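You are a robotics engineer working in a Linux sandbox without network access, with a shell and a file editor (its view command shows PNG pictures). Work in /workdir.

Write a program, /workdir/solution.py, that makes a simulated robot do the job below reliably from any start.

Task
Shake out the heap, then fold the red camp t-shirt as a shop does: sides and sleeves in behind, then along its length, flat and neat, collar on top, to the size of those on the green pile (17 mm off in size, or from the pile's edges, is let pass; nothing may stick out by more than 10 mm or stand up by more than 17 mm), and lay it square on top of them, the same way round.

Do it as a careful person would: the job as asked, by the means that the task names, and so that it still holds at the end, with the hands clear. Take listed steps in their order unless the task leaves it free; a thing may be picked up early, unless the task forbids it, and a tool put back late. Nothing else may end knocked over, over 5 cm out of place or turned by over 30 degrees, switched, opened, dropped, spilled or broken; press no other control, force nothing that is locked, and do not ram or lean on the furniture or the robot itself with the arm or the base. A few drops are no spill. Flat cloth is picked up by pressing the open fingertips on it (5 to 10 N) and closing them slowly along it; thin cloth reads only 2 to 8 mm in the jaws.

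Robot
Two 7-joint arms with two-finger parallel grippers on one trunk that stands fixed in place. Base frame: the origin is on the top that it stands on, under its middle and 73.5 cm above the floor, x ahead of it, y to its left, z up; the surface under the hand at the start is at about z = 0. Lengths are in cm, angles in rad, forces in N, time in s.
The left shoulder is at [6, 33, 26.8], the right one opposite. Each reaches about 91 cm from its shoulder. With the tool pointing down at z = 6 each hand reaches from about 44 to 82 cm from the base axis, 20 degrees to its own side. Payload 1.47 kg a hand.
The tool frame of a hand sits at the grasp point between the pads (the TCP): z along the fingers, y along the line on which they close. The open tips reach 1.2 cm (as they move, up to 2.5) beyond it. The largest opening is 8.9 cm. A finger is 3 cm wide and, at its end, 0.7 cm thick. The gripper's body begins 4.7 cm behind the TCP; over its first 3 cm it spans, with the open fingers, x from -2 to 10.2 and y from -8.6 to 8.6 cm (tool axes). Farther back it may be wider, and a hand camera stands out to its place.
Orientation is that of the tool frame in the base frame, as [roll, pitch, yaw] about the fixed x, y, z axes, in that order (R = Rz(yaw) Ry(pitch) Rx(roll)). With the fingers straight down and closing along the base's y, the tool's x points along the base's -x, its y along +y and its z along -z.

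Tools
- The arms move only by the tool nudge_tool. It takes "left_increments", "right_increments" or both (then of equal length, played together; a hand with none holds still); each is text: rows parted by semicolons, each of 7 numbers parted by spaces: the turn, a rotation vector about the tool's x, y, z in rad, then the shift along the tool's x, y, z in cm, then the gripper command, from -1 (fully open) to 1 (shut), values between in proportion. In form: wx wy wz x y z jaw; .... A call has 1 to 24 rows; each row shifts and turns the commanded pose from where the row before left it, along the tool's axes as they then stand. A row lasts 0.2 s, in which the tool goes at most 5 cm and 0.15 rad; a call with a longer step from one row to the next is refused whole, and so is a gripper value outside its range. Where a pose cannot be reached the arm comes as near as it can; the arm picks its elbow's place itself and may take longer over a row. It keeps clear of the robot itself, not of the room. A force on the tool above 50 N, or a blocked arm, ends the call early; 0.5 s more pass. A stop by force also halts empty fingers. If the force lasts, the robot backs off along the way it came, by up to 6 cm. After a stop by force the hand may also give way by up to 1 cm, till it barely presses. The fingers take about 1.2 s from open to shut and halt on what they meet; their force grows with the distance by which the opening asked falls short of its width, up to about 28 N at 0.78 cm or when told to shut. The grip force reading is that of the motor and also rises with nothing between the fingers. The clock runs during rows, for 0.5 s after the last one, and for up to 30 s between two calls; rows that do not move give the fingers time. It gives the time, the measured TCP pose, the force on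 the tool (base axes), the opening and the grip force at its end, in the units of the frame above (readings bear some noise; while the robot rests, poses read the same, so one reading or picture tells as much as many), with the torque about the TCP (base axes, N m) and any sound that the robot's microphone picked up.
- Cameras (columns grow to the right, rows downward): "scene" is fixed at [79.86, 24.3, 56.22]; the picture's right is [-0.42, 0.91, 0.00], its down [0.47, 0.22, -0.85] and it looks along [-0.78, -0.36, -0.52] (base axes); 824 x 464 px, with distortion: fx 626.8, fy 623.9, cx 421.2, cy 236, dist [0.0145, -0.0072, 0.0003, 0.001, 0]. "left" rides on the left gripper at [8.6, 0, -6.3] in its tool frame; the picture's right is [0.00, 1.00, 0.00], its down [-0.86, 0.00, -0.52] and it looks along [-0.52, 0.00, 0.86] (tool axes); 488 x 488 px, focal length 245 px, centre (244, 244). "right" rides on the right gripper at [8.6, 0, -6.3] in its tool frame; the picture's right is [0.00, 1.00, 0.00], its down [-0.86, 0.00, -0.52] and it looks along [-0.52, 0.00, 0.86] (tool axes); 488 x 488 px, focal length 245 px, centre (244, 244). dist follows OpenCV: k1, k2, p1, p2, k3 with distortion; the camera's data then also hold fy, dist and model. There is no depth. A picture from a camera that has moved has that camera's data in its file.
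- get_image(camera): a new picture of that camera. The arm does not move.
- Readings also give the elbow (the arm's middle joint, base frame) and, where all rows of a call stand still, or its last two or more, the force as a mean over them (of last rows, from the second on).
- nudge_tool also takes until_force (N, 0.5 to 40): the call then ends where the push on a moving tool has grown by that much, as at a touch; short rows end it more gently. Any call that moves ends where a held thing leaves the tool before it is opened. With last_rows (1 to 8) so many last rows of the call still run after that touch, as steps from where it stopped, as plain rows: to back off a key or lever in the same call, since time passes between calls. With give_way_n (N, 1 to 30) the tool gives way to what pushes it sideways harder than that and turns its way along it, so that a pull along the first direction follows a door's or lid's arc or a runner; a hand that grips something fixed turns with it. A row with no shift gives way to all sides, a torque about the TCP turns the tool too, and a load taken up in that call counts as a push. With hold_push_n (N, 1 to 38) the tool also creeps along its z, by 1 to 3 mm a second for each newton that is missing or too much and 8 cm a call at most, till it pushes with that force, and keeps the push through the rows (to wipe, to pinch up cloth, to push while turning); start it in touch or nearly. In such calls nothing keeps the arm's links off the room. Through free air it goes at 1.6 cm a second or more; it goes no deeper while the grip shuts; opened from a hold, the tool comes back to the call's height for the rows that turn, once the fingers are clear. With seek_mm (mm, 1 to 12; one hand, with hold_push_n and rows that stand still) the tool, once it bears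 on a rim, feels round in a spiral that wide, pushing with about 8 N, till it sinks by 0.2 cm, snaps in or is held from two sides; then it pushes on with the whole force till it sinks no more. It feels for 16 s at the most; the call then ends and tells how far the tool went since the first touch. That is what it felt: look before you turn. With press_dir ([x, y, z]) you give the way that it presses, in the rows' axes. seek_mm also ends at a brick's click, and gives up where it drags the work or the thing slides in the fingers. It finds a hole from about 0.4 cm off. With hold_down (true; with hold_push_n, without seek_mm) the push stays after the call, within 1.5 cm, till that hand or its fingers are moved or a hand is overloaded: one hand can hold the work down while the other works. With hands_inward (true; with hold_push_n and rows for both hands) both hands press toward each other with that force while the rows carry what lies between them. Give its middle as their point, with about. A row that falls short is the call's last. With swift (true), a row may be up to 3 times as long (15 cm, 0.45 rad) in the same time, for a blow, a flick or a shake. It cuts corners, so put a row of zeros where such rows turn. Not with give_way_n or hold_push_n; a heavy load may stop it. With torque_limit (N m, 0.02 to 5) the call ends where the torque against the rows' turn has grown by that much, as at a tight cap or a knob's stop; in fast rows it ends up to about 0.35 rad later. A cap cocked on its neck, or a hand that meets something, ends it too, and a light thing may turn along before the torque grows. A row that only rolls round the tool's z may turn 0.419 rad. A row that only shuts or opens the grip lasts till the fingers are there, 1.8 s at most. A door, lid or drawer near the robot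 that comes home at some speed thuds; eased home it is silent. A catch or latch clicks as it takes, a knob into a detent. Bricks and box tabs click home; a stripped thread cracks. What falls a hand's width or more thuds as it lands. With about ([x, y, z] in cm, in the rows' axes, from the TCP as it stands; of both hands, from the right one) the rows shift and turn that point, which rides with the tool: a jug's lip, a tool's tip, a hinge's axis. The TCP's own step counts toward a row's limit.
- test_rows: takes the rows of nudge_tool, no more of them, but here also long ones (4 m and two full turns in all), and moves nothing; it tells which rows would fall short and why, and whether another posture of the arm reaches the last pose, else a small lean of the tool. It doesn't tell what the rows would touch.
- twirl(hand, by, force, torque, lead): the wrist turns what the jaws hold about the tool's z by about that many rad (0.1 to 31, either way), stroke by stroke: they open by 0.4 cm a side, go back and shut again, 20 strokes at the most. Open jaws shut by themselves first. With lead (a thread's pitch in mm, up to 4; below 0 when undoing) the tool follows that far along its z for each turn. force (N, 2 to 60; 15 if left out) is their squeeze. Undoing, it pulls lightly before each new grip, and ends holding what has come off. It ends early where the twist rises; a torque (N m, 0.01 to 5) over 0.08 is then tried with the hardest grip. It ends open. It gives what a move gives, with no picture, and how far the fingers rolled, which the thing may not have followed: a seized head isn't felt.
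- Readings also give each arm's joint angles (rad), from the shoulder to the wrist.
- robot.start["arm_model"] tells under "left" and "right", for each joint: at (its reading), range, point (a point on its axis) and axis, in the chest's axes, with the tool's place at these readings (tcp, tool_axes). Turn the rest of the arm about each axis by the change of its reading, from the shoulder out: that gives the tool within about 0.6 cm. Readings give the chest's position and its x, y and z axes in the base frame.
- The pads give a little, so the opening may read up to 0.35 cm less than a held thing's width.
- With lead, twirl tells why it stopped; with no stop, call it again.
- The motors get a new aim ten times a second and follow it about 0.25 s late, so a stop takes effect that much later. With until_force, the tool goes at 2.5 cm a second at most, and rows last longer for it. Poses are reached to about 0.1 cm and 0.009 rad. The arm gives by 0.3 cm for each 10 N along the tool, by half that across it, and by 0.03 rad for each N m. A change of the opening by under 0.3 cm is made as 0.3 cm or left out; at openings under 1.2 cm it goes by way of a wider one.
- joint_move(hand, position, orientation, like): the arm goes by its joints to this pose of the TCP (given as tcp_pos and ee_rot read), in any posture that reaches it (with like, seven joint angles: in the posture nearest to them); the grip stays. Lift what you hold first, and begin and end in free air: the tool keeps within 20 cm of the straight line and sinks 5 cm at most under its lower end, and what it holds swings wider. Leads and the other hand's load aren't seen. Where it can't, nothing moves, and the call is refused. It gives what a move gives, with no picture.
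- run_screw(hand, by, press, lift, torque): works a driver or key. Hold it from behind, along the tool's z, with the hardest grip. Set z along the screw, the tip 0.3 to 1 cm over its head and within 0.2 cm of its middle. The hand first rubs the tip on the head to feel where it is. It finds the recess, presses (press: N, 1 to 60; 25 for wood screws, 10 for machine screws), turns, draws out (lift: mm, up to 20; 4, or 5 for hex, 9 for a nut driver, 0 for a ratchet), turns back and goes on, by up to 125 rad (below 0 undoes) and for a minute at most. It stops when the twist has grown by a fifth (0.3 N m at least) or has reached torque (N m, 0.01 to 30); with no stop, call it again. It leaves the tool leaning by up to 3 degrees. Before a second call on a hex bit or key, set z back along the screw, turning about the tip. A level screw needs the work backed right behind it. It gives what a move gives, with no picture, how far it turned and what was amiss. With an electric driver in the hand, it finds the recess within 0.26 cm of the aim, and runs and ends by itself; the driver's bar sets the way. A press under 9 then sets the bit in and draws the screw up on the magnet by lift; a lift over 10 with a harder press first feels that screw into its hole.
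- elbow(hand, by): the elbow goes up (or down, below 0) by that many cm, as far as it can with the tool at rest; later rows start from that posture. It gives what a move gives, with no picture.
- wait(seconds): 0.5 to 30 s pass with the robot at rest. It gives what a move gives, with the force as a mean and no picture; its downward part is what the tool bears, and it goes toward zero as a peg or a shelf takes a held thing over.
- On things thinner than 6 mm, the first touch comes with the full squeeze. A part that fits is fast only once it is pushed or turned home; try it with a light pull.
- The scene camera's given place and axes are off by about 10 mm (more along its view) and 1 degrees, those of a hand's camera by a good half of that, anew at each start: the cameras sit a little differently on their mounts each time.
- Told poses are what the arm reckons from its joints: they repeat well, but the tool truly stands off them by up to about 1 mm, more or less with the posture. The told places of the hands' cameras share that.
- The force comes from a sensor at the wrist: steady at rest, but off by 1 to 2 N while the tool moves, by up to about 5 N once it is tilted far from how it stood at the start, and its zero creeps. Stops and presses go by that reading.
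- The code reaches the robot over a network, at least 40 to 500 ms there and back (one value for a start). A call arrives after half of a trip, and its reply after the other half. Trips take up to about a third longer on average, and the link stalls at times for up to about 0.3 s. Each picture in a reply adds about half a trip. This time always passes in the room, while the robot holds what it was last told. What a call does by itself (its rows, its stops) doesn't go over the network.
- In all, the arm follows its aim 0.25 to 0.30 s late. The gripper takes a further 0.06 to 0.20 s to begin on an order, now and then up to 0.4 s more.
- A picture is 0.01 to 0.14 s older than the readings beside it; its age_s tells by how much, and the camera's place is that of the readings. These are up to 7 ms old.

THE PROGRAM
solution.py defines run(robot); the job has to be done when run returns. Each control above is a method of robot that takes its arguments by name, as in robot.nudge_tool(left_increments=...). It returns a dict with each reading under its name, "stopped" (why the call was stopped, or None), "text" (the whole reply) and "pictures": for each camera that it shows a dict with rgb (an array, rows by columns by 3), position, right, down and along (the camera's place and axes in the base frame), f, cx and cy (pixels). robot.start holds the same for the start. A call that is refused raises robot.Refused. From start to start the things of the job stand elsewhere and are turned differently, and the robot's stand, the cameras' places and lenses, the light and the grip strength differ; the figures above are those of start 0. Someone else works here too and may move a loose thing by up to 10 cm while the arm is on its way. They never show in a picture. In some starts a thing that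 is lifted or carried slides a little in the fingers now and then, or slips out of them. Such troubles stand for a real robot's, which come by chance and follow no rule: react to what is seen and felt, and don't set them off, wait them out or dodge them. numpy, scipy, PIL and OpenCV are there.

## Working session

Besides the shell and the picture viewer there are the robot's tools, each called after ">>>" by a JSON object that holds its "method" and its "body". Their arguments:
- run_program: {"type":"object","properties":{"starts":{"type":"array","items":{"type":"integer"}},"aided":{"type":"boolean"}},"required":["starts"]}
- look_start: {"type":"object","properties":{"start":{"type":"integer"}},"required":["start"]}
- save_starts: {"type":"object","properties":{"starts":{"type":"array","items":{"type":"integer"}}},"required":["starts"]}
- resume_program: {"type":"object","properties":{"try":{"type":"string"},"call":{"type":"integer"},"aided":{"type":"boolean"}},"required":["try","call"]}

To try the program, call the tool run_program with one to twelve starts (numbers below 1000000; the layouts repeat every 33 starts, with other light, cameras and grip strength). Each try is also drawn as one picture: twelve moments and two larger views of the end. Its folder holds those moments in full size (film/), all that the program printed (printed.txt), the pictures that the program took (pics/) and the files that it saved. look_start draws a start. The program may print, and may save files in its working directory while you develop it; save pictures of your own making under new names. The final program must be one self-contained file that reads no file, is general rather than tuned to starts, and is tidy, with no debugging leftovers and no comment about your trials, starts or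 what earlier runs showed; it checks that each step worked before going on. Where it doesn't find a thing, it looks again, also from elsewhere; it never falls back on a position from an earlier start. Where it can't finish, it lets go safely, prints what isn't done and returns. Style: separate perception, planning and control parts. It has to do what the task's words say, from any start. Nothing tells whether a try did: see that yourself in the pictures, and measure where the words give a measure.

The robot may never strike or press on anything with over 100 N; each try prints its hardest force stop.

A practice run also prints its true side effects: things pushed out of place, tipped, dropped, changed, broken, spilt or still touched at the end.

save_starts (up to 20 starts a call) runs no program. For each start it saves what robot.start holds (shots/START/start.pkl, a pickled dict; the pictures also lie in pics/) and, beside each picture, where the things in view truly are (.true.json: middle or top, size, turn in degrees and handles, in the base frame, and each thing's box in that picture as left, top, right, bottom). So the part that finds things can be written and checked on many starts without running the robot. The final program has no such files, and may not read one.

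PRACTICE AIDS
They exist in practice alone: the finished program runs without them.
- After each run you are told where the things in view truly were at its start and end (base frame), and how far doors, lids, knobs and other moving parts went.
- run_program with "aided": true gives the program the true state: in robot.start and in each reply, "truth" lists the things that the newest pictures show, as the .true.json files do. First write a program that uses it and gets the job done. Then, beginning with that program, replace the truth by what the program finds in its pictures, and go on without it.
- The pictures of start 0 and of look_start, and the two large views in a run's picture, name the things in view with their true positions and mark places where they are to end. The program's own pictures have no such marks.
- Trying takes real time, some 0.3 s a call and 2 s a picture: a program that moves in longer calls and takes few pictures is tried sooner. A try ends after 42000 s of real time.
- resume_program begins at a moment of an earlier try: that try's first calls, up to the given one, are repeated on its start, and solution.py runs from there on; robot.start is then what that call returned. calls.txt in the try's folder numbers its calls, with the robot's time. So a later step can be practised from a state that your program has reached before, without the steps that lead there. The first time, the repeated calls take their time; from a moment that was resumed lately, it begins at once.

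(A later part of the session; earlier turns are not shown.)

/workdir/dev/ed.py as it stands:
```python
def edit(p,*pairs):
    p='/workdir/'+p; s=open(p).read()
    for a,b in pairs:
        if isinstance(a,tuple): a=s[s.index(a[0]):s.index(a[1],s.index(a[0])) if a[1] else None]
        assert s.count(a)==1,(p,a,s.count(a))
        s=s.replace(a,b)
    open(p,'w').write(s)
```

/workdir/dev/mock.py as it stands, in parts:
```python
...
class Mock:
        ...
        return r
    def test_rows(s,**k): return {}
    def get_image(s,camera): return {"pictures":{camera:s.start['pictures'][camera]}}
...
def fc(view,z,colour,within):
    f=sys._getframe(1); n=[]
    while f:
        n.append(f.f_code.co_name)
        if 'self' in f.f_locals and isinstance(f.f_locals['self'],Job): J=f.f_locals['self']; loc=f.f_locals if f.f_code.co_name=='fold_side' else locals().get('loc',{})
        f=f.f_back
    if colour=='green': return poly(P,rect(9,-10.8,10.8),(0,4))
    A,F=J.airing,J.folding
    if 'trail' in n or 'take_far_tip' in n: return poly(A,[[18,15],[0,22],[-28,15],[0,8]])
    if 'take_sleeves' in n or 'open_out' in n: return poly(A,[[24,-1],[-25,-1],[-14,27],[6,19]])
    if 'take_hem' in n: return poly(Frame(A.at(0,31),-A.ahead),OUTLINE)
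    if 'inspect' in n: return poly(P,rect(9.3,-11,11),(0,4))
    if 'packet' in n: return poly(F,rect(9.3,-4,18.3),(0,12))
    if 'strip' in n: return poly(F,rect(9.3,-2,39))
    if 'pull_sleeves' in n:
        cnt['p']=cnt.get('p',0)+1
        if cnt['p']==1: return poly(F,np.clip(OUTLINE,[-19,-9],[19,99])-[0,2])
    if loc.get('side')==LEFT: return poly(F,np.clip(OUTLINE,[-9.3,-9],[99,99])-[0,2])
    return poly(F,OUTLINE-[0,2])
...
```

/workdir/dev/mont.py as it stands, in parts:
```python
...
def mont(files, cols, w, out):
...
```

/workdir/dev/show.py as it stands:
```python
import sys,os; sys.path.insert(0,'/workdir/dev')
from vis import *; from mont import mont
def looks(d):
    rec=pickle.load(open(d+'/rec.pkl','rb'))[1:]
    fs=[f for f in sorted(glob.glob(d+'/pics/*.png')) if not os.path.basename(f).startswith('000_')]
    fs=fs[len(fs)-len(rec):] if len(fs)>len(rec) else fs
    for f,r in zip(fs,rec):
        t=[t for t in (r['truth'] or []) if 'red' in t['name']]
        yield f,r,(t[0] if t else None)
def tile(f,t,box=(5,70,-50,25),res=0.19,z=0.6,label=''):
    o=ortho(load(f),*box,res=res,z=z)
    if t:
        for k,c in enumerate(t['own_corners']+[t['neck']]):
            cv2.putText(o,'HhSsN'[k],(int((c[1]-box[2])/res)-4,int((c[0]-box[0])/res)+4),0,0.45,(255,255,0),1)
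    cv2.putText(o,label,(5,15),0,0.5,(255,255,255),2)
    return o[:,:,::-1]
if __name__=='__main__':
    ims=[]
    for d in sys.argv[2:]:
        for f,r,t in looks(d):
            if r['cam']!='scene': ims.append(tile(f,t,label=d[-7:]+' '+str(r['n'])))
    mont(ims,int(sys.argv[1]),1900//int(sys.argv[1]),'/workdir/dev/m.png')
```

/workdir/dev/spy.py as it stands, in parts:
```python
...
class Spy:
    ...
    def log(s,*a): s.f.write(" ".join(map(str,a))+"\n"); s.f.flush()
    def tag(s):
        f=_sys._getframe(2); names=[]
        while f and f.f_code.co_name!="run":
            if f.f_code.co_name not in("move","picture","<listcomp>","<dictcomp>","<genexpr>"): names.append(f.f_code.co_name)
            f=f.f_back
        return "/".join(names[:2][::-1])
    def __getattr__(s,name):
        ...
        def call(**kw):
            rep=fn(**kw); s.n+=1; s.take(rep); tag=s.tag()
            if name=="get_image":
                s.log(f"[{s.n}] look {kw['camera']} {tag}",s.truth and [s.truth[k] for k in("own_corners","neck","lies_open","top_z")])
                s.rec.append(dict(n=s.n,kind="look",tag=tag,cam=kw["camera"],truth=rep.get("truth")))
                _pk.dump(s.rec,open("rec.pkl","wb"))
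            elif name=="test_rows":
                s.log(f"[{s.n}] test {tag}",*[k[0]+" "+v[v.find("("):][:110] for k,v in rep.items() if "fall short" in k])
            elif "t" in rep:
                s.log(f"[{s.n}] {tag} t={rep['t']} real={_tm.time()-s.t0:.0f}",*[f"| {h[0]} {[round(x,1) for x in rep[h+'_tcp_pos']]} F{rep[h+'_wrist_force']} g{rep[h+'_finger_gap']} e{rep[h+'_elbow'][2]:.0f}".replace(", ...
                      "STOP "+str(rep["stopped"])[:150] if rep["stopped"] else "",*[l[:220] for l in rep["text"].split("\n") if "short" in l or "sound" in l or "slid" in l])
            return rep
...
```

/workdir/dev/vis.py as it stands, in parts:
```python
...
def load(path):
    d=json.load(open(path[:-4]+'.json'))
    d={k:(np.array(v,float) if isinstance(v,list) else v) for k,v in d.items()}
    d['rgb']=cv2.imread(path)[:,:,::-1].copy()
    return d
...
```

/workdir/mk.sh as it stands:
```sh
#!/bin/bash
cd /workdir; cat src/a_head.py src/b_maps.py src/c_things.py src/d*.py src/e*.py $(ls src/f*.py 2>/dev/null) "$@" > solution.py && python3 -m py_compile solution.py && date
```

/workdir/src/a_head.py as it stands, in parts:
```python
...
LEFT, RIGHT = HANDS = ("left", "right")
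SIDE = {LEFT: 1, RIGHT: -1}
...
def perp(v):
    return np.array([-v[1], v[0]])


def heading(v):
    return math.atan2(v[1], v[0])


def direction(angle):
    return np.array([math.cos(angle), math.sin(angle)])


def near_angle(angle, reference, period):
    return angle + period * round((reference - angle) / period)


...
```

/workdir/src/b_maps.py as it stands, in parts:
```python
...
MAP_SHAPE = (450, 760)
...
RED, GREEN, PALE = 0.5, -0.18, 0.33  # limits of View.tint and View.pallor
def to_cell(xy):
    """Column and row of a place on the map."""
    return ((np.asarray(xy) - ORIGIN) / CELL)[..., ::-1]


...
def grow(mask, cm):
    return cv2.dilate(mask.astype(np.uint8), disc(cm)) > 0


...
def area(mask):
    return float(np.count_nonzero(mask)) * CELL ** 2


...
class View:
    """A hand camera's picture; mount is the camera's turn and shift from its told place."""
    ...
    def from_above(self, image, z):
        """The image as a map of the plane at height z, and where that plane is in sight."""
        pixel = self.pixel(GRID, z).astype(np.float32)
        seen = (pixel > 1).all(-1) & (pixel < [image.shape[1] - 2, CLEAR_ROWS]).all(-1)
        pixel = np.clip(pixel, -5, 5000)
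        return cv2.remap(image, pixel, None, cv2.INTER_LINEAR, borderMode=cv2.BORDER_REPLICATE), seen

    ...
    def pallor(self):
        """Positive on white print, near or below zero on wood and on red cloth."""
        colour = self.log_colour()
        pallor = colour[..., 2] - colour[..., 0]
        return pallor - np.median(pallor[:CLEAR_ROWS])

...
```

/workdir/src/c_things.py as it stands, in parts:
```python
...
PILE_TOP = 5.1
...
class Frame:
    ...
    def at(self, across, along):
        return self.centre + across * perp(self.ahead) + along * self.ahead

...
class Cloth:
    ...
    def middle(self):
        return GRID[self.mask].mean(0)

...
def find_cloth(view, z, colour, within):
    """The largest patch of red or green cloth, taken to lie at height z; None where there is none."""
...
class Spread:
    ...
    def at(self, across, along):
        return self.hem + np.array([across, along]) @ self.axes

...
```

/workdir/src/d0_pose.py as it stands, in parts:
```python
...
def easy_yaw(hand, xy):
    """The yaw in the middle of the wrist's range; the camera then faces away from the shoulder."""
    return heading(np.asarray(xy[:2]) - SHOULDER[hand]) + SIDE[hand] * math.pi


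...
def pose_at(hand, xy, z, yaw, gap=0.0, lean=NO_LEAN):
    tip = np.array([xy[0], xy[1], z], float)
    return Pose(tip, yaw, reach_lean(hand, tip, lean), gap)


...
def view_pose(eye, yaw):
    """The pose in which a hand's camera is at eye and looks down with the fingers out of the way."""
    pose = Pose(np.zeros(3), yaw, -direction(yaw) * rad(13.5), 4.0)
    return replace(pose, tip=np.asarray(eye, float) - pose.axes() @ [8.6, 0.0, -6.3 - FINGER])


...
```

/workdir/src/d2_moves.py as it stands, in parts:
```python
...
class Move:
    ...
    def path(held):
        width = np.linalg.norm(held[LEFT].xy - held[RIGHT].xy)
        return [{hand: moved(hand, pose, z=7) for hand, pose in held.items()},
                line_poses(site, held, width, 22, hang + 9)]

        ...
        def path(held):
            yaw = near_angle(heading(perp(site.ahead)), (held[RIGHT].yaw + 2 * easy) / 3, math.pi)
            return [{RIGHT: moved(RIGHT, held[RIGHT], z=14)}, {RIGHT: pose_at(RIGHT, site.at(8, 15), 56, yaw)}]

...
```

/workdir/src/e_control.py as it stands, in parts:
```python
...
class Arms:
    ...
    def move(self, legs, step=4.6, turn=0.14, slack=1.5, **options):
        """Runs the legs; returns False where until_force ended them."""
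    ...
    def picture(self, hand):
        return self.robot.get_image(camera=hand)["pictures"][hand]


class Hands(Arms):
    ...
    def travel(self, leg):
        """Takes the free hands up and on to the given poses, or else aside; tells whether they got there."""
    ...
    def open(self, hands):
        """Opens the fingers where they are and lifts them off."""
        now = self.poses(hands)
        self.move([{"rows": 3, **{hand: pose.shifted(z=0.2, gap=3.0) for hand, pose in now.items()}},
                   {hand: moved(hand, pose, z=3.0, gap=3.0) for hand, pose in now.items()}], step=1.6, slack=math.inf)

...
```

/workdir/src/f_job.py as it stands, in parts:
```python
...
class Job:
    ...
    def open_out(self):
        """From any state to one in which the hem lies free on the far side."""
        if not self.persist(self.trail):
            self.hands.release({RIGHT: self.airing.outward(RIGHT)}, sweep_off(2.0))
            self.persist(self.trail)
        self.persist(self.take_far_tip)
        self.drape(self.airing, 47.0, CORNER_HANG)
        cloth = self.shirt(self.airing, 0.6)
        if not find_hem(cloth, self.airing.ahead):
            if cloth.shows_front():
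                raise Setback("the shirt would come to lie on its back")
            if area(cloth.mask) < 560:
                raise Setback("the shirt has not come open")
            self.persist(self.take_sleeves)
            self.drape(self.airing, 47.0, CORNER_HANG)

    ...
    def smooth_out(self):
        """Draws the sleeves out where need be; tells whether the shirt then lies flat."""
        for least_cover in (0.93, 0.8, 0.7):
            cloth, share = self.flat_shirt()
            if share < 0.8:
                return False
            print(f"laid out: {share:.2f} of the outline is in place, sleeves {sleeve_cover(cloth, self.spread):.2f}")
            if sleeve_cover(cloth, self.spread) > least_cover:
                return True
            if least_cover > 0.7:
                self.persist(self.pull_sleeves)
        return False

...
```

```bash
cd /workdir && python3 - <<'EOF'
import sys; sys.path.insert(0,'dev')
from ed import edit
edit('src/f_job.py',("(0.93, 0.8, 0.7)","(0.93, 0.86, 0.78)"),("least_cover > 0.7:","least_cover > 0.8:"),("area(cloth.mask) < 560","area(cloth.mask) < 650"))
edit('dev/mock.py',("    def test_rows",'''    def joint_move(s,hand,position,orientation,like):
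        r=dict(s.rep); r['stopped']=None; r['text']=''; s.t+=3; r['t']=s.t
        r[hand+'_tcp_pos']=position; r[hand+'_ee_rot']=orientation; r[hand+'_joint angles']=like; s.rep=r
        if '-v' in sys.argv: print(f"{s.t:.0f} swing",hand,np.round(position),round(like[6],1))
        return r
    def elbow(s,hand,by): return s.rep
    def wait(s,seconds): return s.rep
    def test_rows'''),("    if 'pull_sleeves' in n:\n        cnt['p']=cnt.get('p',0)+1\n        if cnt['p']==1","    if 'smooth_out' in n:\n        cnt['p']=cnt.get('p',0)+1\n        if cnt['p']<=2"))
edit('dev/spy.py',(''' e{rep[h+'_elbow'][2]:.0f}"''',''' e{rep[h+'_elbow'][2]:.0f} j{rep[h+'_joint angles'][2]:.1f},{rep[h+'_joint angles'][6]:.1f}"'''),
("            rep=fn(**kw); s.n+=1;",'''            try: rep=fn(**kw)
            except s.Refused as e:
                s.log(f"[-] REFUSED {name} {s.tag()}",kw.get("hand"),[round(x) for x in kw.get("position",[])],str(e)[:100]); raise
            s.n+=1;'''))
EOF
cat > dev/wrap.py <<'EOF'
_run, _Job = run, Job
class Cap(Exception): pass
class Job(_Job):
    def real(s): return _tm.time()-s.hands.robot.t0
    def survey(s):
        super().survey(); r=s.hands.robot
        r.notes.update(mounts=s.mounts,table=np.packbits(s.table))
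    def note(s):
        if s.room and s.airing: s.hands.robot.notes.update(pile=vars(s.room.pile),airing=vars(s.airing),folding=vars(s.folding))
    def open_out(s):
        s.note()
        if s.real()>NEW_CAP: raise Cap
        super().open_out()
    def shirt(s,*a,**k):
        if s.real()>CAP: raise Cap
        return super().shirt(*a,**k)
    def demand(s,what,error,limit):
        if STRICT: return super().demand(what,error,limit)
        print(f"{what}: {error:.1f} cm off")
    def scan(s,xy,height,turn,base):
        for k in (0,-1,1):
            hand=LEFT if xy[1]>14 else RIGHT
            s.hands.travel({hand:view_pose((*(xy+k*base*perp(direction(turn))),height),SIDE[hand]*math.pi+turn)}); s.hands.picture(hand)
    def fold_length(s,depth):
        if SCAN and depth==0: s.scan(s.spread.at(0,21),44,heading(s.folding.ahead),11)
        super().fold_length(depth)
    def stack(s,depth):
        if SCAN and depth==0: s.scan(s.places["red"]+[2,0],33,heading(s.folding.ahead),9)
        super().stack(depth); s.note()
    def inspect(s):
        super().inspect(); P=s.room.pile
        if SCAN: s.scan(P.centre,38,heading(P.ahead),9)
        if EXTRA: EXTRA(s)
def run(robot):
    global print
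    robot=Spy(robot); print=lambda *a: robot.log("##",*a)
    try: _run(robot)
    except Cap: print("CAP")
    except Exception:
        import traceback; print("CRASH",traceback.format_exc())
    finally: _pk.dump(robot.rec,open("rec.pkl","wb"))
EOF
cat > dev/cap.py <<'EOF'
NEW_CAP,CAP,STRICT,SCAN=2000,4300,False,True
def EXTRA(s):
    P=s.room.pile; H=s.hands; hand=LEFT if P.centre[0]>33 else RIGHT
    for group in ([(-6.5,9),(0,9),(6.5,9)],[(6,-7.5),(0,-8),(-6,-7.5),(0,-2)]):
        for i,p in enumerate(group):
            xy=P.at(*p); yaw=near_angle(heading(P.ahead),easy_yaw(hand,P.centre),math.pi)
            if i==0: H.travel({hand:pose_at(hand,xy,16,yaw,3.0)})
            H.move([{hand:pose_at(hand,xy,PILE_TOP+5,yaw,3.0)},{hand:pose_at(hand,xy,PILE_TOP+2.6,yaw,3.0)}],step=3,slack=9)
            H.move([{hand:pose_at(hand,xy,PILE_TOP-0.3,yaw,3.0)}],step=0.5,slack=9,until_force=9)
            H.move([{hand:pose_at(hand,xy,PILE_TOP+5,yaw,3.0)}],step=3,slack=9)
        s.scan(P.centre,38,heading(P.ahead),9)
EOF
./mk.sh dev/spy.py dev/wrap.py dev/cap.py; mkdir -p /tmp/m; cd /tmp/m; for l in 8 12 14; do python3 /workdir/dev/mock.py $l; grep -A12 '##' log.txt | grep -v '^\[' | grep -v '^--'| head -30; tail -1 log.txt | cut -c1-100; done
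```

```text
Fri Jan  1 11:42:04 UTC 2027
## laid out: 1.00 of the outline is in place, sleeves 0.56
## laid out: 1.00 of the outline is in place, sleeves 1.00
## the first side: 0.2 cm off
## the width: 0.6 cm off
## the width: 0.6 cm off
## the size: 0.1 cm off
## the size: 0.4 cm off
## the place on the pile: 0.4 cm off
## The red shirt lies folded on the green pile.
## The red shirt lies folded on the green pile.
## laid out: 1.00 of the outline is in place, sleeves 0.56
## laid out: 1.00 of the outline is in place, sleeves 1.00
## the first side: 0.2 cm off
## the width: 0.2 cm off
## the width: 0.2 cm off
## the size: 0.2 cm off
## the size: 0.3 cm off
## the place on the pile: 0.3 cm off
## The red shirt lies folded on the green pile.
## The red shirt lies folded on the green pile.
## laid out: 1.00 of the outline is in place, sleeves 0.56
## laid out: 1.00 of the outline is in place, sleeves 1.00
## the first side: 0.1 cm off
## the width: 0.1 cm off
## the width: 0.1 cm off
## the size: 0.3 cm off
## the size: 0.6 cm off
## the place on the pile: 0.3 cm off
## The red shirt lies folded on the green pile.
## The red shirt lies folded on the green pile.
```

>>> {"method": "run_program", "body": {"starts": [34,35,36,38,40,43,45,47,51,58,62,64], "aided": true}}

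```text
start 34: the program ran to its end; ended at 158 s after 119 calls; force stops 0; side effects: none; picture: runs/031_start34/film.png
truly, at the start (base frame, cm): red camp t-shirt middle [49.4, -4.7, 2.9], its own corners (two of the hem, then the upper outer ends) [[43.9, -2.6, 0.1], [50.2, -2.2, 0.1], [57.0, -0.2, 0.2], [43.0, -8.7, 0.1]], the middle of its top edge [55.3, -4.4, 1.7], 20% lying open; folded green t-shirt middle [51.8, 41.4, 4.0], turned 102.0 degrees; folded green t-shirt middle [51.9, 40.5, 1.9], turned 99.0 degrees; shirt board middle [52.2, 41.2, 0.5], turned 100.0 degrees
truly, at the end (base frame, cm): red camp t-shirt middle [49.4, -4.7, 2.9], its own corners (two of the hem, then the upper outer ends) [[43.9, -2.6, 0.1], [50.2, -2.2, 0.1], [57.0, -0.2, 0.2], [43.0, -8.7, 0.1]], the middle of its top edge [55.3, -4.4, 1.7], 20% lying open; folded green t-shirt middle [51.8, 41.4, 4.0], turned 102.0 degrees; folded green t-shirt middle [51.9, 40.5, 1.9], turned 99.0 degrees; shirt board middle [52.2, 41.2, 0.5], turned 100.0 degrees

start 35: the program ran to its end; ended at 423 s after 216 calls; force stops 0; side effects: none; picture: runs/031_start35/film.png
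truly, at the start (base frame, cm): red camp t-shirt middle [24.4, 7.3, 2.9], its own corners (two of the hem, then the upper outer ends) [[18.7, 8.7, 0.1], [25.0, 9.8, 0.1], [31.5, 12.6, 0.2], [18.6, 2.6, 0.1]], the middle of its top edge [30.3, 8.2, 1.7], 21% lying open; folded green t-shirt middle [34.3, 51.2, 4.0], turned 71.0 degrees; folded green t-shirt middle [34.4, 50.6, 1.9], turned 68.0 degrees; shirt board middle [34.4, 50.8, 0.5], turned 69.0 degrees
truly, at the end (base frame, cm): red camp t-shirt middle [36.3, 50.0, 6.2], its own corners (two of the hem, then the upper outer ends) [[32.1, 48.9, 5.8], [32.2, 54.0, 5.7], [30.7, 48.0, 6.0], [33.9, 55.5, 6.7]], the middle of its top edge [23.9, 52.4, 5.2], 30% lying open; folded green t-shirt middle [34.3, 51.2, 4.0], turned 70.0 degrees; shirt board middle [34.4, 50.8, 0.5], turned 69.0 degrees

start 36: the program ran to its end; ended at 144 s after 119 calls; force stops 0; side effects: none; picture: runs/031_start36/film.png
truly, at the start (base frame, cm): red camp t-shirt middle [34.3, -10.0, 2.9], its own corners (two of the hem, then the upper outer ends) [[29.0, -7.4, 0.1], [35.4, -7.6, 0.1], [42.3, -6.3, 0.2], [27.5, -13.4, 0.1]], the middle of its top edge [40.2, -10.4, 1.7], 20% lying open; folded green t-shirt middle [40.4, 24.5, 4.0], turned 116.0 degrees; folded green t-shirt middle [40.7, 24.6, 1.9], turned 113.0 degrees; shirt board middle [40.8, 24.4, 0.5], turned 115.0 degrees
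truly, at the end (base frame, cm): red camp t-shirt middle [34.3, -10.0, 2.9], its own corners (two of the hem, then the upper outer ends) [[29.0, -7.4, 0.1], [35.4, -7.6, 0.1], [42.3, -6.3, 0.2], [27.5, -13.4, 0.1]], the middle of its top edge [40.2, -10.4, 1.7], 20% lying open; folded green t-shirt middle [40.4, 24.5, 4.0], turned 116.0 degrees; folded green t-shirt middle [40.7, 24.6, 1.9], turned 113.0 degrees; shirt board middle [40.8, 24.4, 0.5], turned 115.0 degrees

start 38: the program ran to its end; ended at 203 s after 119 calls; force stops 0; side effects: none; picture: runs/031_start38/film.png
truly, at the start (base frame, cm): red camp t-shirt middle [35.7, 8.0, 2.9], its own corners (two of the hem, then the upper outer ends) [[30.0, 9.5, 0.1], [36.3, 10.5, 0.1], [42.9, 13.1, 0.2], [29.7, 3.4, 0.1]], the middle of its top edge [41.5, 8.7, 1.7], 20% lying open; folded green t-shirt middle [42.4, 38.3, 4.0], turned 104.0 degrees; folded green t-shirt middle [42.5, 37.4, 1.9], turned 102.0 degrees; shirt board middle [42.7, 38.0, 0.5], turned 103.0 degrees
truly, at the end (base frame, cm): red camp t-shirt middle [35.7, 8.0, 2.9], its own corners (two of the hem, then the upper outer ends) [[30.0, 9.5, 0.1], [36.3, 10.5, 0.1], [42.9, 13.1, 0.2], [29.7, 3.4, 0.1]], the middle of its top edge [41.5, 8.7, 1.7], 20% lying open; folded green t-shirt middle [42.4, 38.3, 4.0], turned 104.0 degrees; folded green t-shirt middle [42.5, 37.4, 1.9], turned 102.0 degrees; shirt board middle [42.7, 38.0, 0.5], turned 103.0 degrees

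start 40: the program ran to its end; ended at 149 s after 119 calls; force stops 0; side effects: none; picture: runs/031_start40/film.png
truly, at the start (base frame, cm): red camp t-shirt middle [36.0, -8.2, 2.9], its own corners (two of the hem, then the upper outer ends) [[31.4, -4.5, 0.1], [37.6, -6.2, 0.1], [44.6, -6.5, 0.2], [28.6, -10.0, 0.1]], the middle of its top edge [41.6, -9.9, 1.7], 20% lying open; folded green t-shirt middle [45.2, 35.2, 4.0], turned 108.0 degrees; folded green t-shirt middle [45.4, 34.6, 1.9], turned 105.0 degrees; shirt board middle [45.6, 35.0, 0.5], turned 107.0 degrees
truly, at the end (base frame, cm): red camp t-shirt middle [36.0, -8.2, 2.9], its own corners (two of the hem, then the upper outer ends) [[31.4, -4.5, 0.1], [37.6, -6.2, 0.1], [44.6, -6.5, 0.2], [28.6, -10.0, 0.1]], the middle of its top edge [41.6, -9.9, 1.7], 20% lying open; folded green t-shirt middle [45.2, 35.2, 4.0], turned 108.0 degrees; folded green t-shirt middle [45.4, 34.6, 1.9], turned 105.0 degrees; shirt board middle [45.6, 35.0, 0.5], turned 107.0 degrees

start 43: the program ran to its end; ended at 208 s after 119 calls; force stops 0; side effects: none; picture: runs/031_start43/film.png
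truly, at the start (base frame, cm): red camp t-shirt middle [50.4, -9.4, 2.9], its own corners (two of the hem, then the upper outer ends) [[44.9, -7.3, 0.1], [51.3, -6.9, 0.1], [58.0, -5.0, 0.2], [44.0, -13.3, 0.1]], the middle of its top edge [56.3, -9.2, 1.7], 21% lying open; folded green t-shirt middle [50.9, 24.0, 4.0], turned 67.0 degrees; folded green t-shirt middle [51.0, 23.1, 1.9], turned 64.0 degrees; shirt board middle [51.0, 23.6, 0.5], turned 66.0 degrees
truly, at the end (base frame, cm): red camp t-shirt middle [50.4, -9.4, 2.9], its own corners (two of the hem, then the upper outer ends) [[44.9, -7.3, 0.1], [51.3, -6.9, 0.1], [58.0, -5.0, 0.2], [44.0, -13.3, 0.1]], the middle of its top edge [56.3, -9.2, 1.7], 21% lying open; folded green t-shirt middle [50.9, 24.0, 4.0], turned 67.0 degrees; folded green t-shirt middle [51.0, 23.1, 1.9], turned 64.0 degrees; shirt board middle [51.0, 23.6, 0.5], turned 66.0 degrees

start 45: the program ran to its end; ended at 179 s after 119 calls; force stops 0; side effects: none; picture: runs/031_start45/film.png
truly, at the start (base frame, cm): red camp t-shirt middle [30.2, -16.5, 2.9], its own corners (two of the hem, then the upper outer ends) [[25.1, -13.6, 0.1], [31.4, -14.2, 0.1], [38.4, -13.4, 0.2], [23.2, -19.4, 0.1]], the middle of its top edge [36.0, -17.3, 1.7], 21% lying open; folded green t-shirt middle [31.6, 12.1, 4.0], turned 112.0 degrees; folded green t-shirt middle [31.9, 11.8, 1.9], turned 110.0 degrees; shirt board middle [32.0, 11.9, 0.5], turned 111.0 degrees
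truly, at the end (base frame, cm): red camp t-shirt middle [30.2, -16.5, 2.9], its own corners (two of the hem, then the upper outer ends) [[25.1, -13.6, 0.1], [31.4, -14.2, 0.1], [38.4, -13.4, 0.2], [23.2, -19.4, 0.1]], the middle of its top edge [36.0, -17.3, 1.7], 21% lying open; folded green t-shirt middle [31.6, 12.1, 4.0], turned 112.0 degrees

start 47: the program ran to its end; ended at 209 s after 119 calls; force stops 0; side effects: none; picture: runs/031_start47/film.png
truly, at the start (base frame, cm): red camp t-shirt middle [37.1, 2.9, 2.9], its own corners (two of the hem, then the upper outer ends) [[31.3, 3.6, 0.1], [37.4, 5.5, 0.1], [43.5, 9.0, 0.1], [31.9, -2.5, 0.1]], the middle of its top edge [42.8, 4.5, 1.7], 21% lying open; folded green t-shirt middle [24.9, 25.0, 4.0], turned 148.0 degrees; folded green t-shirt middle [25.6, 24.4, 1.9], turned 145.0 degrees; shirt board middle [25.3, 25.1, 0.5], turned 147.0 degrees
truly, at the end (base frame, cm): red camp t-shirt middle [37.1, 2.9, 2.9], its own corners (two of the hem, then the upper outer ends) [[31.3, 3.6, 0.1], [37.4, 5.5, 0.1], [43.5, 9.0, 0.1], [31.9, -2.5, 0.1]], the middle of its top edge [42.8, 4.5, 1.7], 21% lying open; folded green t-shirt middle [24.9, 25.0, 4.0], turned 148.0 degrees; folded green t-shirt middle [25.6, 24.4, 1.9], turned 145.0 degrees; shirt board middle [25.3, 25.1, 0.5], turned 147.0 degrees

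start 51: the program ran to its end; ended at 184 s after 119 calls; force stops 0; side effects: none; picture: runs/031_start51/film.png
truly, at the start (base frame, cm): red camp t-shirt middle [22.6, -14.3, 2.9], its own corners (two of the hem, then the upper outer ends) [[19.0, -9.7, 0.1], [24.6, -12.7, 0.1], [31.4, -14.6, 0.2], [15.0, -14.4, 0.1]], the middle of its top edge [27.7, -17.3, 1.7], 21% lying open; folded green t-shirt middle [29.4, 25.9, 4.0], turned 105.0 degrees; folded green t-shirt middle [29.5, 25.0, 1.9], turned 102.0 degrees; shirt board middle [29.8, 25.7, 0.5], turned 104.0 degrees
truly, at the end (base frame, cm): red camp t-shirt middle [22.6, -14.3, 2.9], its own corners (two of the hem, then the upper outer ends) [[19.0, -9.7, 0.1], [24.6, -12.7, 0.1], [31.4, -14.6, 0.2], [15.0, -14.4, 0.1]], the middle of its top edge [27.7, -17.3, 1.7], 21% lying open; folded green t-shirt middle [29.4, 25.9, 4.0], turned 105.0 degrees; folded green t-shirt middle [29.5, 25.0, 1.9], turned 102.0 degrees; shirt board middle [29.8, 25.7, 0.5], turned 104.0 degrees

start 58: the program ran to its end; ended at 488 s after 232 calls; force stops 0; side effects: none; picture: runs/031_start58/film.png
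truly, at the start (base frame, cm): red camp t-shirt middle [27.2, -12.3, 2.9], its own corners (two of the hem, then the upper outer ends) [[23.3, -8.0, 0.1], [29.1, -10.6, 0.1], [36.0, -12.0, 0.2], [19.7, -12.9, 0.1]], the middle of its top edge [32.5, -14.9, 1.7], 20% lying open; folded green t-shirt middle [28.3, 20.3, 4.0], turned 77.0 degrees; folded green t-shirt middle [28.5, 20.2, 1.9], turned 74.0 degrees; shirt board middle [28.5, 20.0, 0.5], turned 76.0 degrees
truly, at the end (base frame, cm): red camp t-shirt middle [26.2, -4.6, 1.3], its own corners (two of the hem, then the upper outer ends) [[19.0, -7.1, 0.8], [22.9, 10.2, 0.8], [23.7, -8.3, 1.7], [24.7, 0.2, 0.9]], the middle of its top edge [15.1, 1.0, 0.6], 33% lying open; folded green t-shirt middle [26.6, 17.8, 4.0], turned 87.0 degrees; folded green t-shirt middle [28.6, 20.2, 1.9], turned 74.0 degrees; shirt board middle [28.5, 20.0, 0.5], turned 76.0 degrees

start 62: the program ran to its end; ended at 170 s after 119 calls; force stops 0; side effects: none; picture: runs/031_start62/film.png
truly, at the start (base frame, cm): red camp t-shirt middle [50.3, 5.6, 2.9], its own corners (two of the hem, then the upper outer ends) [[44.6, 7.2, 0.1], [51.0, 8.1, 0.1], [57.6, 10.5, 0.2], [44.2, 1.1, 0.1]], the middle of its top edge [56.1, 6.2, 1.7], 20% lying open; folded green t-shirt middle [52.7, 46.8, 4.0], turned 78.0 degrees; folded green t-shirt middle [52.9, 46.8, 1.9], turned 75.0 degrees; shirt board middle [52.9, 46.5, 0.5], turned 77.0 degrees
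truly, at the end (base frame, cm): red camp t-shirt middle [50.3, 5.6, 2.9], its own corners (two of the hem, then the upper outer ends) [[44.6, 7.2, 0.1], [51.0, 8.1, 0.1], [57.6, 10.5, 0.2], [44.2, 1.1, 0.1]], the middle of its top edge [56.1, 6.2, 1.7], 20% lying open; folded green t-shirt middle [52.7, 46.8, 4.0], turned 78.0 degrees; folded green t-shirt middle [52.9, 46.8, 1.9], turned 75.0 degrees; shirt board middle [52.9, 46.5, 0.5], turned 77.0 degrees

start 64: the program ran to its end; ended at 148 s after 147 calls; force stops 0; side effects: none; picture: runs/031_start64/film.png
truly, at the start (base frame, cm): red camp t-shirt middle [18.6, -10.9, 2.9], its own corners (two of the hem, then the upper outer ends) [[17.2, -5.2, 0.1], [21.2, -10.2, 0.1], [26.6, -14.6, 0.2], [11.7, -7.9, 0.1]], the middle of its top edge [22.2, -15.6, 1.7], 20% lying open; folded green t-shirt middle [57.3, 9.7, 4.0], turned 67.0 degrees; folded green t-shirt middle [57.3, 9.3, 1.9], turned 65.0 degrees; shirt board middle [57.4, 9.3, 0.5], turned 66.0 degrees
truly, at the end (base frame, cm): red camp t-shirt middle [18.6, -10.9, 2.9], its own corners (two of the hem, then the upper outer ends) [[17.2, -5.2, 0.1], [21.2, -10.2, 0.1], [26.6, -14.6, 0.2], [11.7, -7.9, 0.1]], the middle of its top edge [22.2, -15.6, 1.7], 20% lying open
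```

```bash
cd /workdir; for s in 34 36 45 64; do echo == $s; grep '##' runs/031_start$s/log.txt | sort | uniq -c | cut -c1-200; done; sed -n '17,34p' runs/031_start34/log.txt | cut -c1-260; for s in 35 58; do echo == $s;  grep -E '##|REFUSED|STOP' runs/031_start$s/log.txt | cut -c1-200; done
```

```text
== 34
      1 ## Not done: the red shirt does not lie neatly folded on the green pile.
     14 ## Starting again: the top of the green pile is not in full view
== 36
      1 ## Not done: the red shirt does not lie neatly folded on the green pile.
     14 ## Starting again: the top of the green pile is not in full view
== 45
      1 ## Not done: the red shirt does not lie neatly folded on the green pile.
     14 ## Starting again: the top of the green pile is not in full view
== 64
      1 ## Not done: the red shirt does not lie neatly folded on the green pile.
     14 ## Starting again: the top of the green pile is not in full view
[13] travel/swing t=17.1 real=21 | l [22.1,33.9,51.8] F[0.0,-0.1,0.0] g3.96 e48 j-0.1,0.2 | r [39.8,-15.2,37.8] F[-0.1,-0.2,0.1] g3.96 e56 j0.3,1.9 
[14] travel/swing t=20.8 real=25 | l [39.8,15.2,37.9] F[-0.1,0.1,-0.1] g3.96 e56 j0.3,1.9 | r [39.8,-15.2,37.9] F[-0.2,0.0,0.1] g3.96 e56 j0.3,1.9 
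[15] look left survey/survey [[[43.9, -2.6, 0.1], [50.2, -2.2, 0.1], [57.0, -0.2, 0.2], [43.0, -8.7, 0.1]], [55.3, -4.4, 1.7], 0.2, 9.2]
[16] look right survey/survey [[[43.9, -2.6, 0.1], [50.2, -2.2, 0.1], [57.0, -0.2, 0.2], [43.0, -8.7, 0.1]], [55.3, -4.4, 1.7], 0.2, 9.2]
[17] travel/swing t=28.7 real=41 | l [39.8,15.2,37.9] F[-0.2,-0.1,0.1] g3.96 e56 j0.3,1.9 | r [27.0,-47.0,30.4] F[0.2,-0.1,-0.1] g3.96 e51 j0.0,-0.0 
[18] travel/swing t=32.0 real=46 | l [43.6,40.5,41.9] F[-0.3,0.0,0.1] g3.96 e55 j-0.0,-0.2 | r [27.0,-47.0,30.5] F[0.0,-0.1,0.0] g3.96 e51 j0.0,0.0 
[19] look left seek/look [[[43.9, -2.6, 0.1], [50.2, -2.2, 0.1], [57.0, -0.2, 0.2], [43.0, -8.7, 0.1]], [55.3, -4.4, 1.7], 0.2, 9.2]
[20] travel/swing t=34.1 real=49 | l [44.9,36.6,41.9] F[-0.1,0.2,0.1] g3.96 e56 j0.1,0.6 | r [27.0,-47.0,30.5] F[0.1,-0.1,0.1] g3.96 e51 j0.0,0.0 
[21] look left seek/look [[[43.9, -2.6, 0.1], [50.2, -2.2, 0.1], [57.0, -0.2, 0.2], [43.0, -8.7, 0.1]], [55.3, -4.4, 1.7], 0.2, 9.2]
[22] travel/swing t=36.9 real=53 | l [44.8,44.4,41.9] F[-0.1,-0.1,0.2] g3.96 e56 j-0.1,-1.0 | r [27.0,-47.0,30.5] F[0.1,-0.1,0.1] g3.96 e51 j0.0,0.0 
[23] look left seek/look [[[43.9, -2.6, 0.1], [50.2, -2.2, 0.1], [57.0, -0.2, 0.2], [43.0, -8.7, 0.1]], [55.3, -4.4, 1.7], 0.2, 9.2]
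## Starting again: the top of the green pile is not in full view
[24] travel/swing t=39.3 real=57 | l [26.9,47.0,30.5] F[0.0,-0.1,0.3] g3.96 e51 j0.0,-0.0 | r [27.0,-47.0,30.5] F[0.0,-0.2,0.2] g3.96 e51 j0.0,0.0 
[25] travel/swing t=40.7 real=59 | l [43.6,40.4,41.9] F[-0.2,0.0,0.1] g3.96 e55 j-0.0,-0.2 | r [27.0,-47.0,30.5] F[0.0,-0.1,0.1] g3.96 e51 j0.0,0.0 
[26] look left seek/look [[[43.9, -2.6, 0.1], [50.2, -2.2, 0.1], [57.0, -0.2, 0.2], [43.0, -8.7, 0.1]], [55.3, -4.4, 1.7], 0.2, 9.2]
[27] travel/swing t=42.7 real=62 | l [44.8,36.6,41.9] F[-0.1,0.1,0.1] g3.96 e56 j0.1,0.6 | r [27.0,-47.0,30.5] F[0.0,-0.2,0.0] g3.96 e51 j0.0,0.0 
[28] look left seek/look [[[43.9, -2.6, 0.1], [50.2, -2.2, 0.1], [57.0, -0.2, 0.2], [43.0, -8.7, 0.1]], [55.3, -4.4, 1.7], 0.2, 9.2]
[29] travel/swing t=45.6 real=66 | l [44.8,44.4,41.9] F[-0.3,-0.3,0.1] g3.96 e56 j-0.1,-1.0 | r [27.0,-47.0,30.5] F[0.1,-0.2,0.1] g3.96 e51 j0.0,0.0 
== 35
[-] REFUSED joint_move travel/swing left [22, 34, 52] it found no way there; nothing moved
[-] REFUSED joint_move travel/swing right [22, -34, 52] it found no way there; nothing moved
[-] REFUSED joint_move travel/swing left [22, 34, 52] it found no way there; nothing moved
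[-] REFUSED joint_move travel/swing right [22, -34, 52] it found no way there; nothing moved
[51] stretch/carry t=125.0 real=918 | l [33.3,1.8,43.2] F[0.1,-1.4,-0.2] g0.39 e57 j-0.1,-0.5 | r [41.7,-38.9,43.5] F[-0.4,1.4,0.1] g0.39 e55 j-0.6,-1.7 STOP stopped in row 8 (left hand): the force on
## laid out: 1.00 of the outline is in place, sleeves 0.81
## laid out: 0.99 of the outline is in place, sleeves 0.93
## the first side: 1.0 cm off
## the width: 0.5 cm off
## the width: 0.4 cm off
## the size: 1.9 cm off
## the size: 1.1 cm off
## the place on the pile: 2.2 cm off
[177] inspect/EXTRA t=370.3 real=2134 | l [41.1,41.7,8.4] F[0.0,0.9,4.0] g2.68 e56 j-0.1,-0.6 | r [27.0,-47.0,30.4] F[-0.2,-0.1,0.7] g2.03 e51 j0.0,-0.0 STOP stopped in row 6 (left hand): the force on
[180] inspect/EXTRA t=375.4 real=2165 | l [43.3,47.7,8.2] F[-0.1,0.4,4.3] g3.04 e56 j-0.2,-0.7 | r [27.0,-47.0,30.4] F[-0.2,0.1,0.7] g2.03 e51 j0.0,-0.0 STOP stopped in row 6 (left hand): the force on
[183] inspect/EXTRA t=380.8 real=2208 | l [45.5,53.9,8.5] F[-0.4,0.4,3.6] g2.99 e55 j-0.2,-0.9 | r [27.0,-47.0,30.4] F[-0.2,0.0,0.7] g2.03 e51 j0.0,-0.0 STOP stopped in row 7 (left hand): the force on
[194] inspect/EXTRA t=395.4 real=2257 | l [29.7,59.0,8.0] F[0.3,-0.1,3.8] g2.99 e56 j-0.3,-1.1 | r [27.0,-47.0,30.4] F[-0.3,0.1,0.7] g2.03 e51 j0.0,-0.0 STOP stopped in row 6 (left hand): the force on
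[197] inspect/EXTRA t=401.3 real=2292 | l [27.3,53.6,7.9] F[0.0,-0.4,3.3] g2.99 e56 j-0.2,-1.0 | r [27.0,-47.0,30.4] F[-0.3,0.2,0.7] g2.03 e51 j0.0,-0.0 STOP stopped in row 6 (left hand): the force on
[200] inspect/EXTRA t=406.3 real=2335 | l [25.7,47.8,8.1] F[0.1,-0.3,3.4] g2.99 e55 j-0.2,-0.9 | r [27.0,-47.0,30.4] F[-0.1,0.2,0.7] g2.03 e51 j0.0,-0.0 STOP stopped in row 6 (left hand): the force on
[203] inspect/EXTRA t=411.5 real=2378 | l [33.0,51.6,8.7] F[0.1,-0.2,4.1] g2.99 e57 j-0.2,-0.9 | r [27.0,-47.0,30.4] F[-0.1,0.2,0.9] g2.03 e51 j0.0,-0.0 STOP stopped in row 6 (left hand): the force on
## The red shirt lies folded on the green pile.
== 58
[-] REFUSED joint_move travel/swing right [22, -34, 52] it found no way there; nothing moved
[-] REFUSED joint_move travel/swing left [22, 34, 52] it found no way there; nothing moved
[-] REFUSED joint_move travel/swing right [22, -34, 52] it found no way there; nothing moved
[-] REFUSED joint_move travel/swing left [22, 34, 52] it found no way there; nothing moved
[51] stretch/carry t=129.2 real=1025 | l [38.0,-11.0,43.0] F[0.1,-0.9,0.1] g0.65 e54 j-0.0,-0.6 | r [38.1,-49.2,43.5] F[0.2,1.1,-0.4] g0.61 e55 j-0.7,-1.7 STOP stopped in row 12 (right hand): the forc
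[52] stretch/carry t=131.2 real=1065 | l [38.1,-9.6,43.0] F[0.3,-1.5,-0.3] g0.65 e54 j-0.0,-0.7 | r [38.1,-50.7,43.4] F[0.0,1.8,-0.3] g0.61 e55 j-0.7,-1.8 STOP stopped in row 6 (right hand): the force
## Starting again: the shirt would come to lie on its back
[-] REFUSED joint_move travel/swing right [15, -35, 50] it found no way there; nothing moved
[-] REFUSED joint_move travel/swing right [15, -35, 50] it found no way there; nothing moved
[82] stretch/carry t=208.4 real=1800 | l [38.0,-9.2,43.1] F[0.1,-1.6,-0.1] g0.36 e54 j0.0,-0.6 | r [38.0,-51.1,43.4] F[0.3,2.1,-0.1] g0.65 e56 j-0.5,-1.9 STOP stopped in row 9 (right hand): the force 
## laid out: 1.00 of the outline is in place, sleeves 0.51
## laid out: 0.99 of the outline is in place, sleeves 0.85
## laid out: 0.99 of the outline is in place, sleeves 0.94
[-] REFUSED joint_move travel/swing left [12, -18, 18] it found no way there; nothing moved
[-] REFUSED joint_move travel/swing left [12, -18, 18] it found no way there; nothing moved
[-] REFUSED joint_move travel/swing left [38, -29, 18] it found no way there; nothing moved
## the first side: 1.3 cm off
## the width: 4.1 cm off
## the width: 4.0 cm off
## the size: 3.2 cm off
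## Starting again: the left hand did not reach its place
## CAP
```

```bash
cd /workdir/dev && cat > /tmp/c.py <<'EOF'
import sys; sys.path.insert(0,'/workdir/dev')
from sh import *
ims=[]
for d in sorted(glob.glob('/workdir/runs/031_*')):
    rec=pickle.load(open(d+'/rec.pkl','rb')); N=rec[0]['notes']; T=np.unpackbits(N['table']).reshape(MAP_SHAPE)>0
    f,r,t=[x for x in looks(d) if 'survey' not in x[1]['tag']][0]
    v=View(r['cam'],load(f),N['mounts'][r['cam']]); z=PILE_TOP-0.6; c=find_cloth(v,z,'green',grow(T,6))
    tint,seen=v.from_above(v.tint(),z); pal,_=v.from_above(v.pallor(),z); rgb,_=v.from_above(v.rgb,z)
    print(d[-7:],c.whole,round(area(c.mask)),round(area(c.printed)))
    i,j=np.round(to_cell(c.middle())[::-1]).astype(int); w=np.s_[max(i-90,0):i+90,j-90:j+90]
    a=rgb[w][:,:,::-1].copy(); b=a.copy(); b[(tint<GREEN)[w]]=(0,200,0); b[((pal>PALE)&~(tint<GREEN))[w]]=(255,0,0)
    ims.append(cv2.resize(np.hstack([a,b]),(480,240)))
mont(ims,4,480,'/workdir/dev/m.png')
EOF
python3 /tmp/c.py
```

```text
start34 True 254 0
start35 True 364 100
start36 True 252 0
start38 True 246 0
start40 True 260 0
start43 True 256 0
start45 True 260 0
start47 True 260 0
start51 True 248 0
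start58 True 265 0
start62 True 262 0
start64 True 257 0
```

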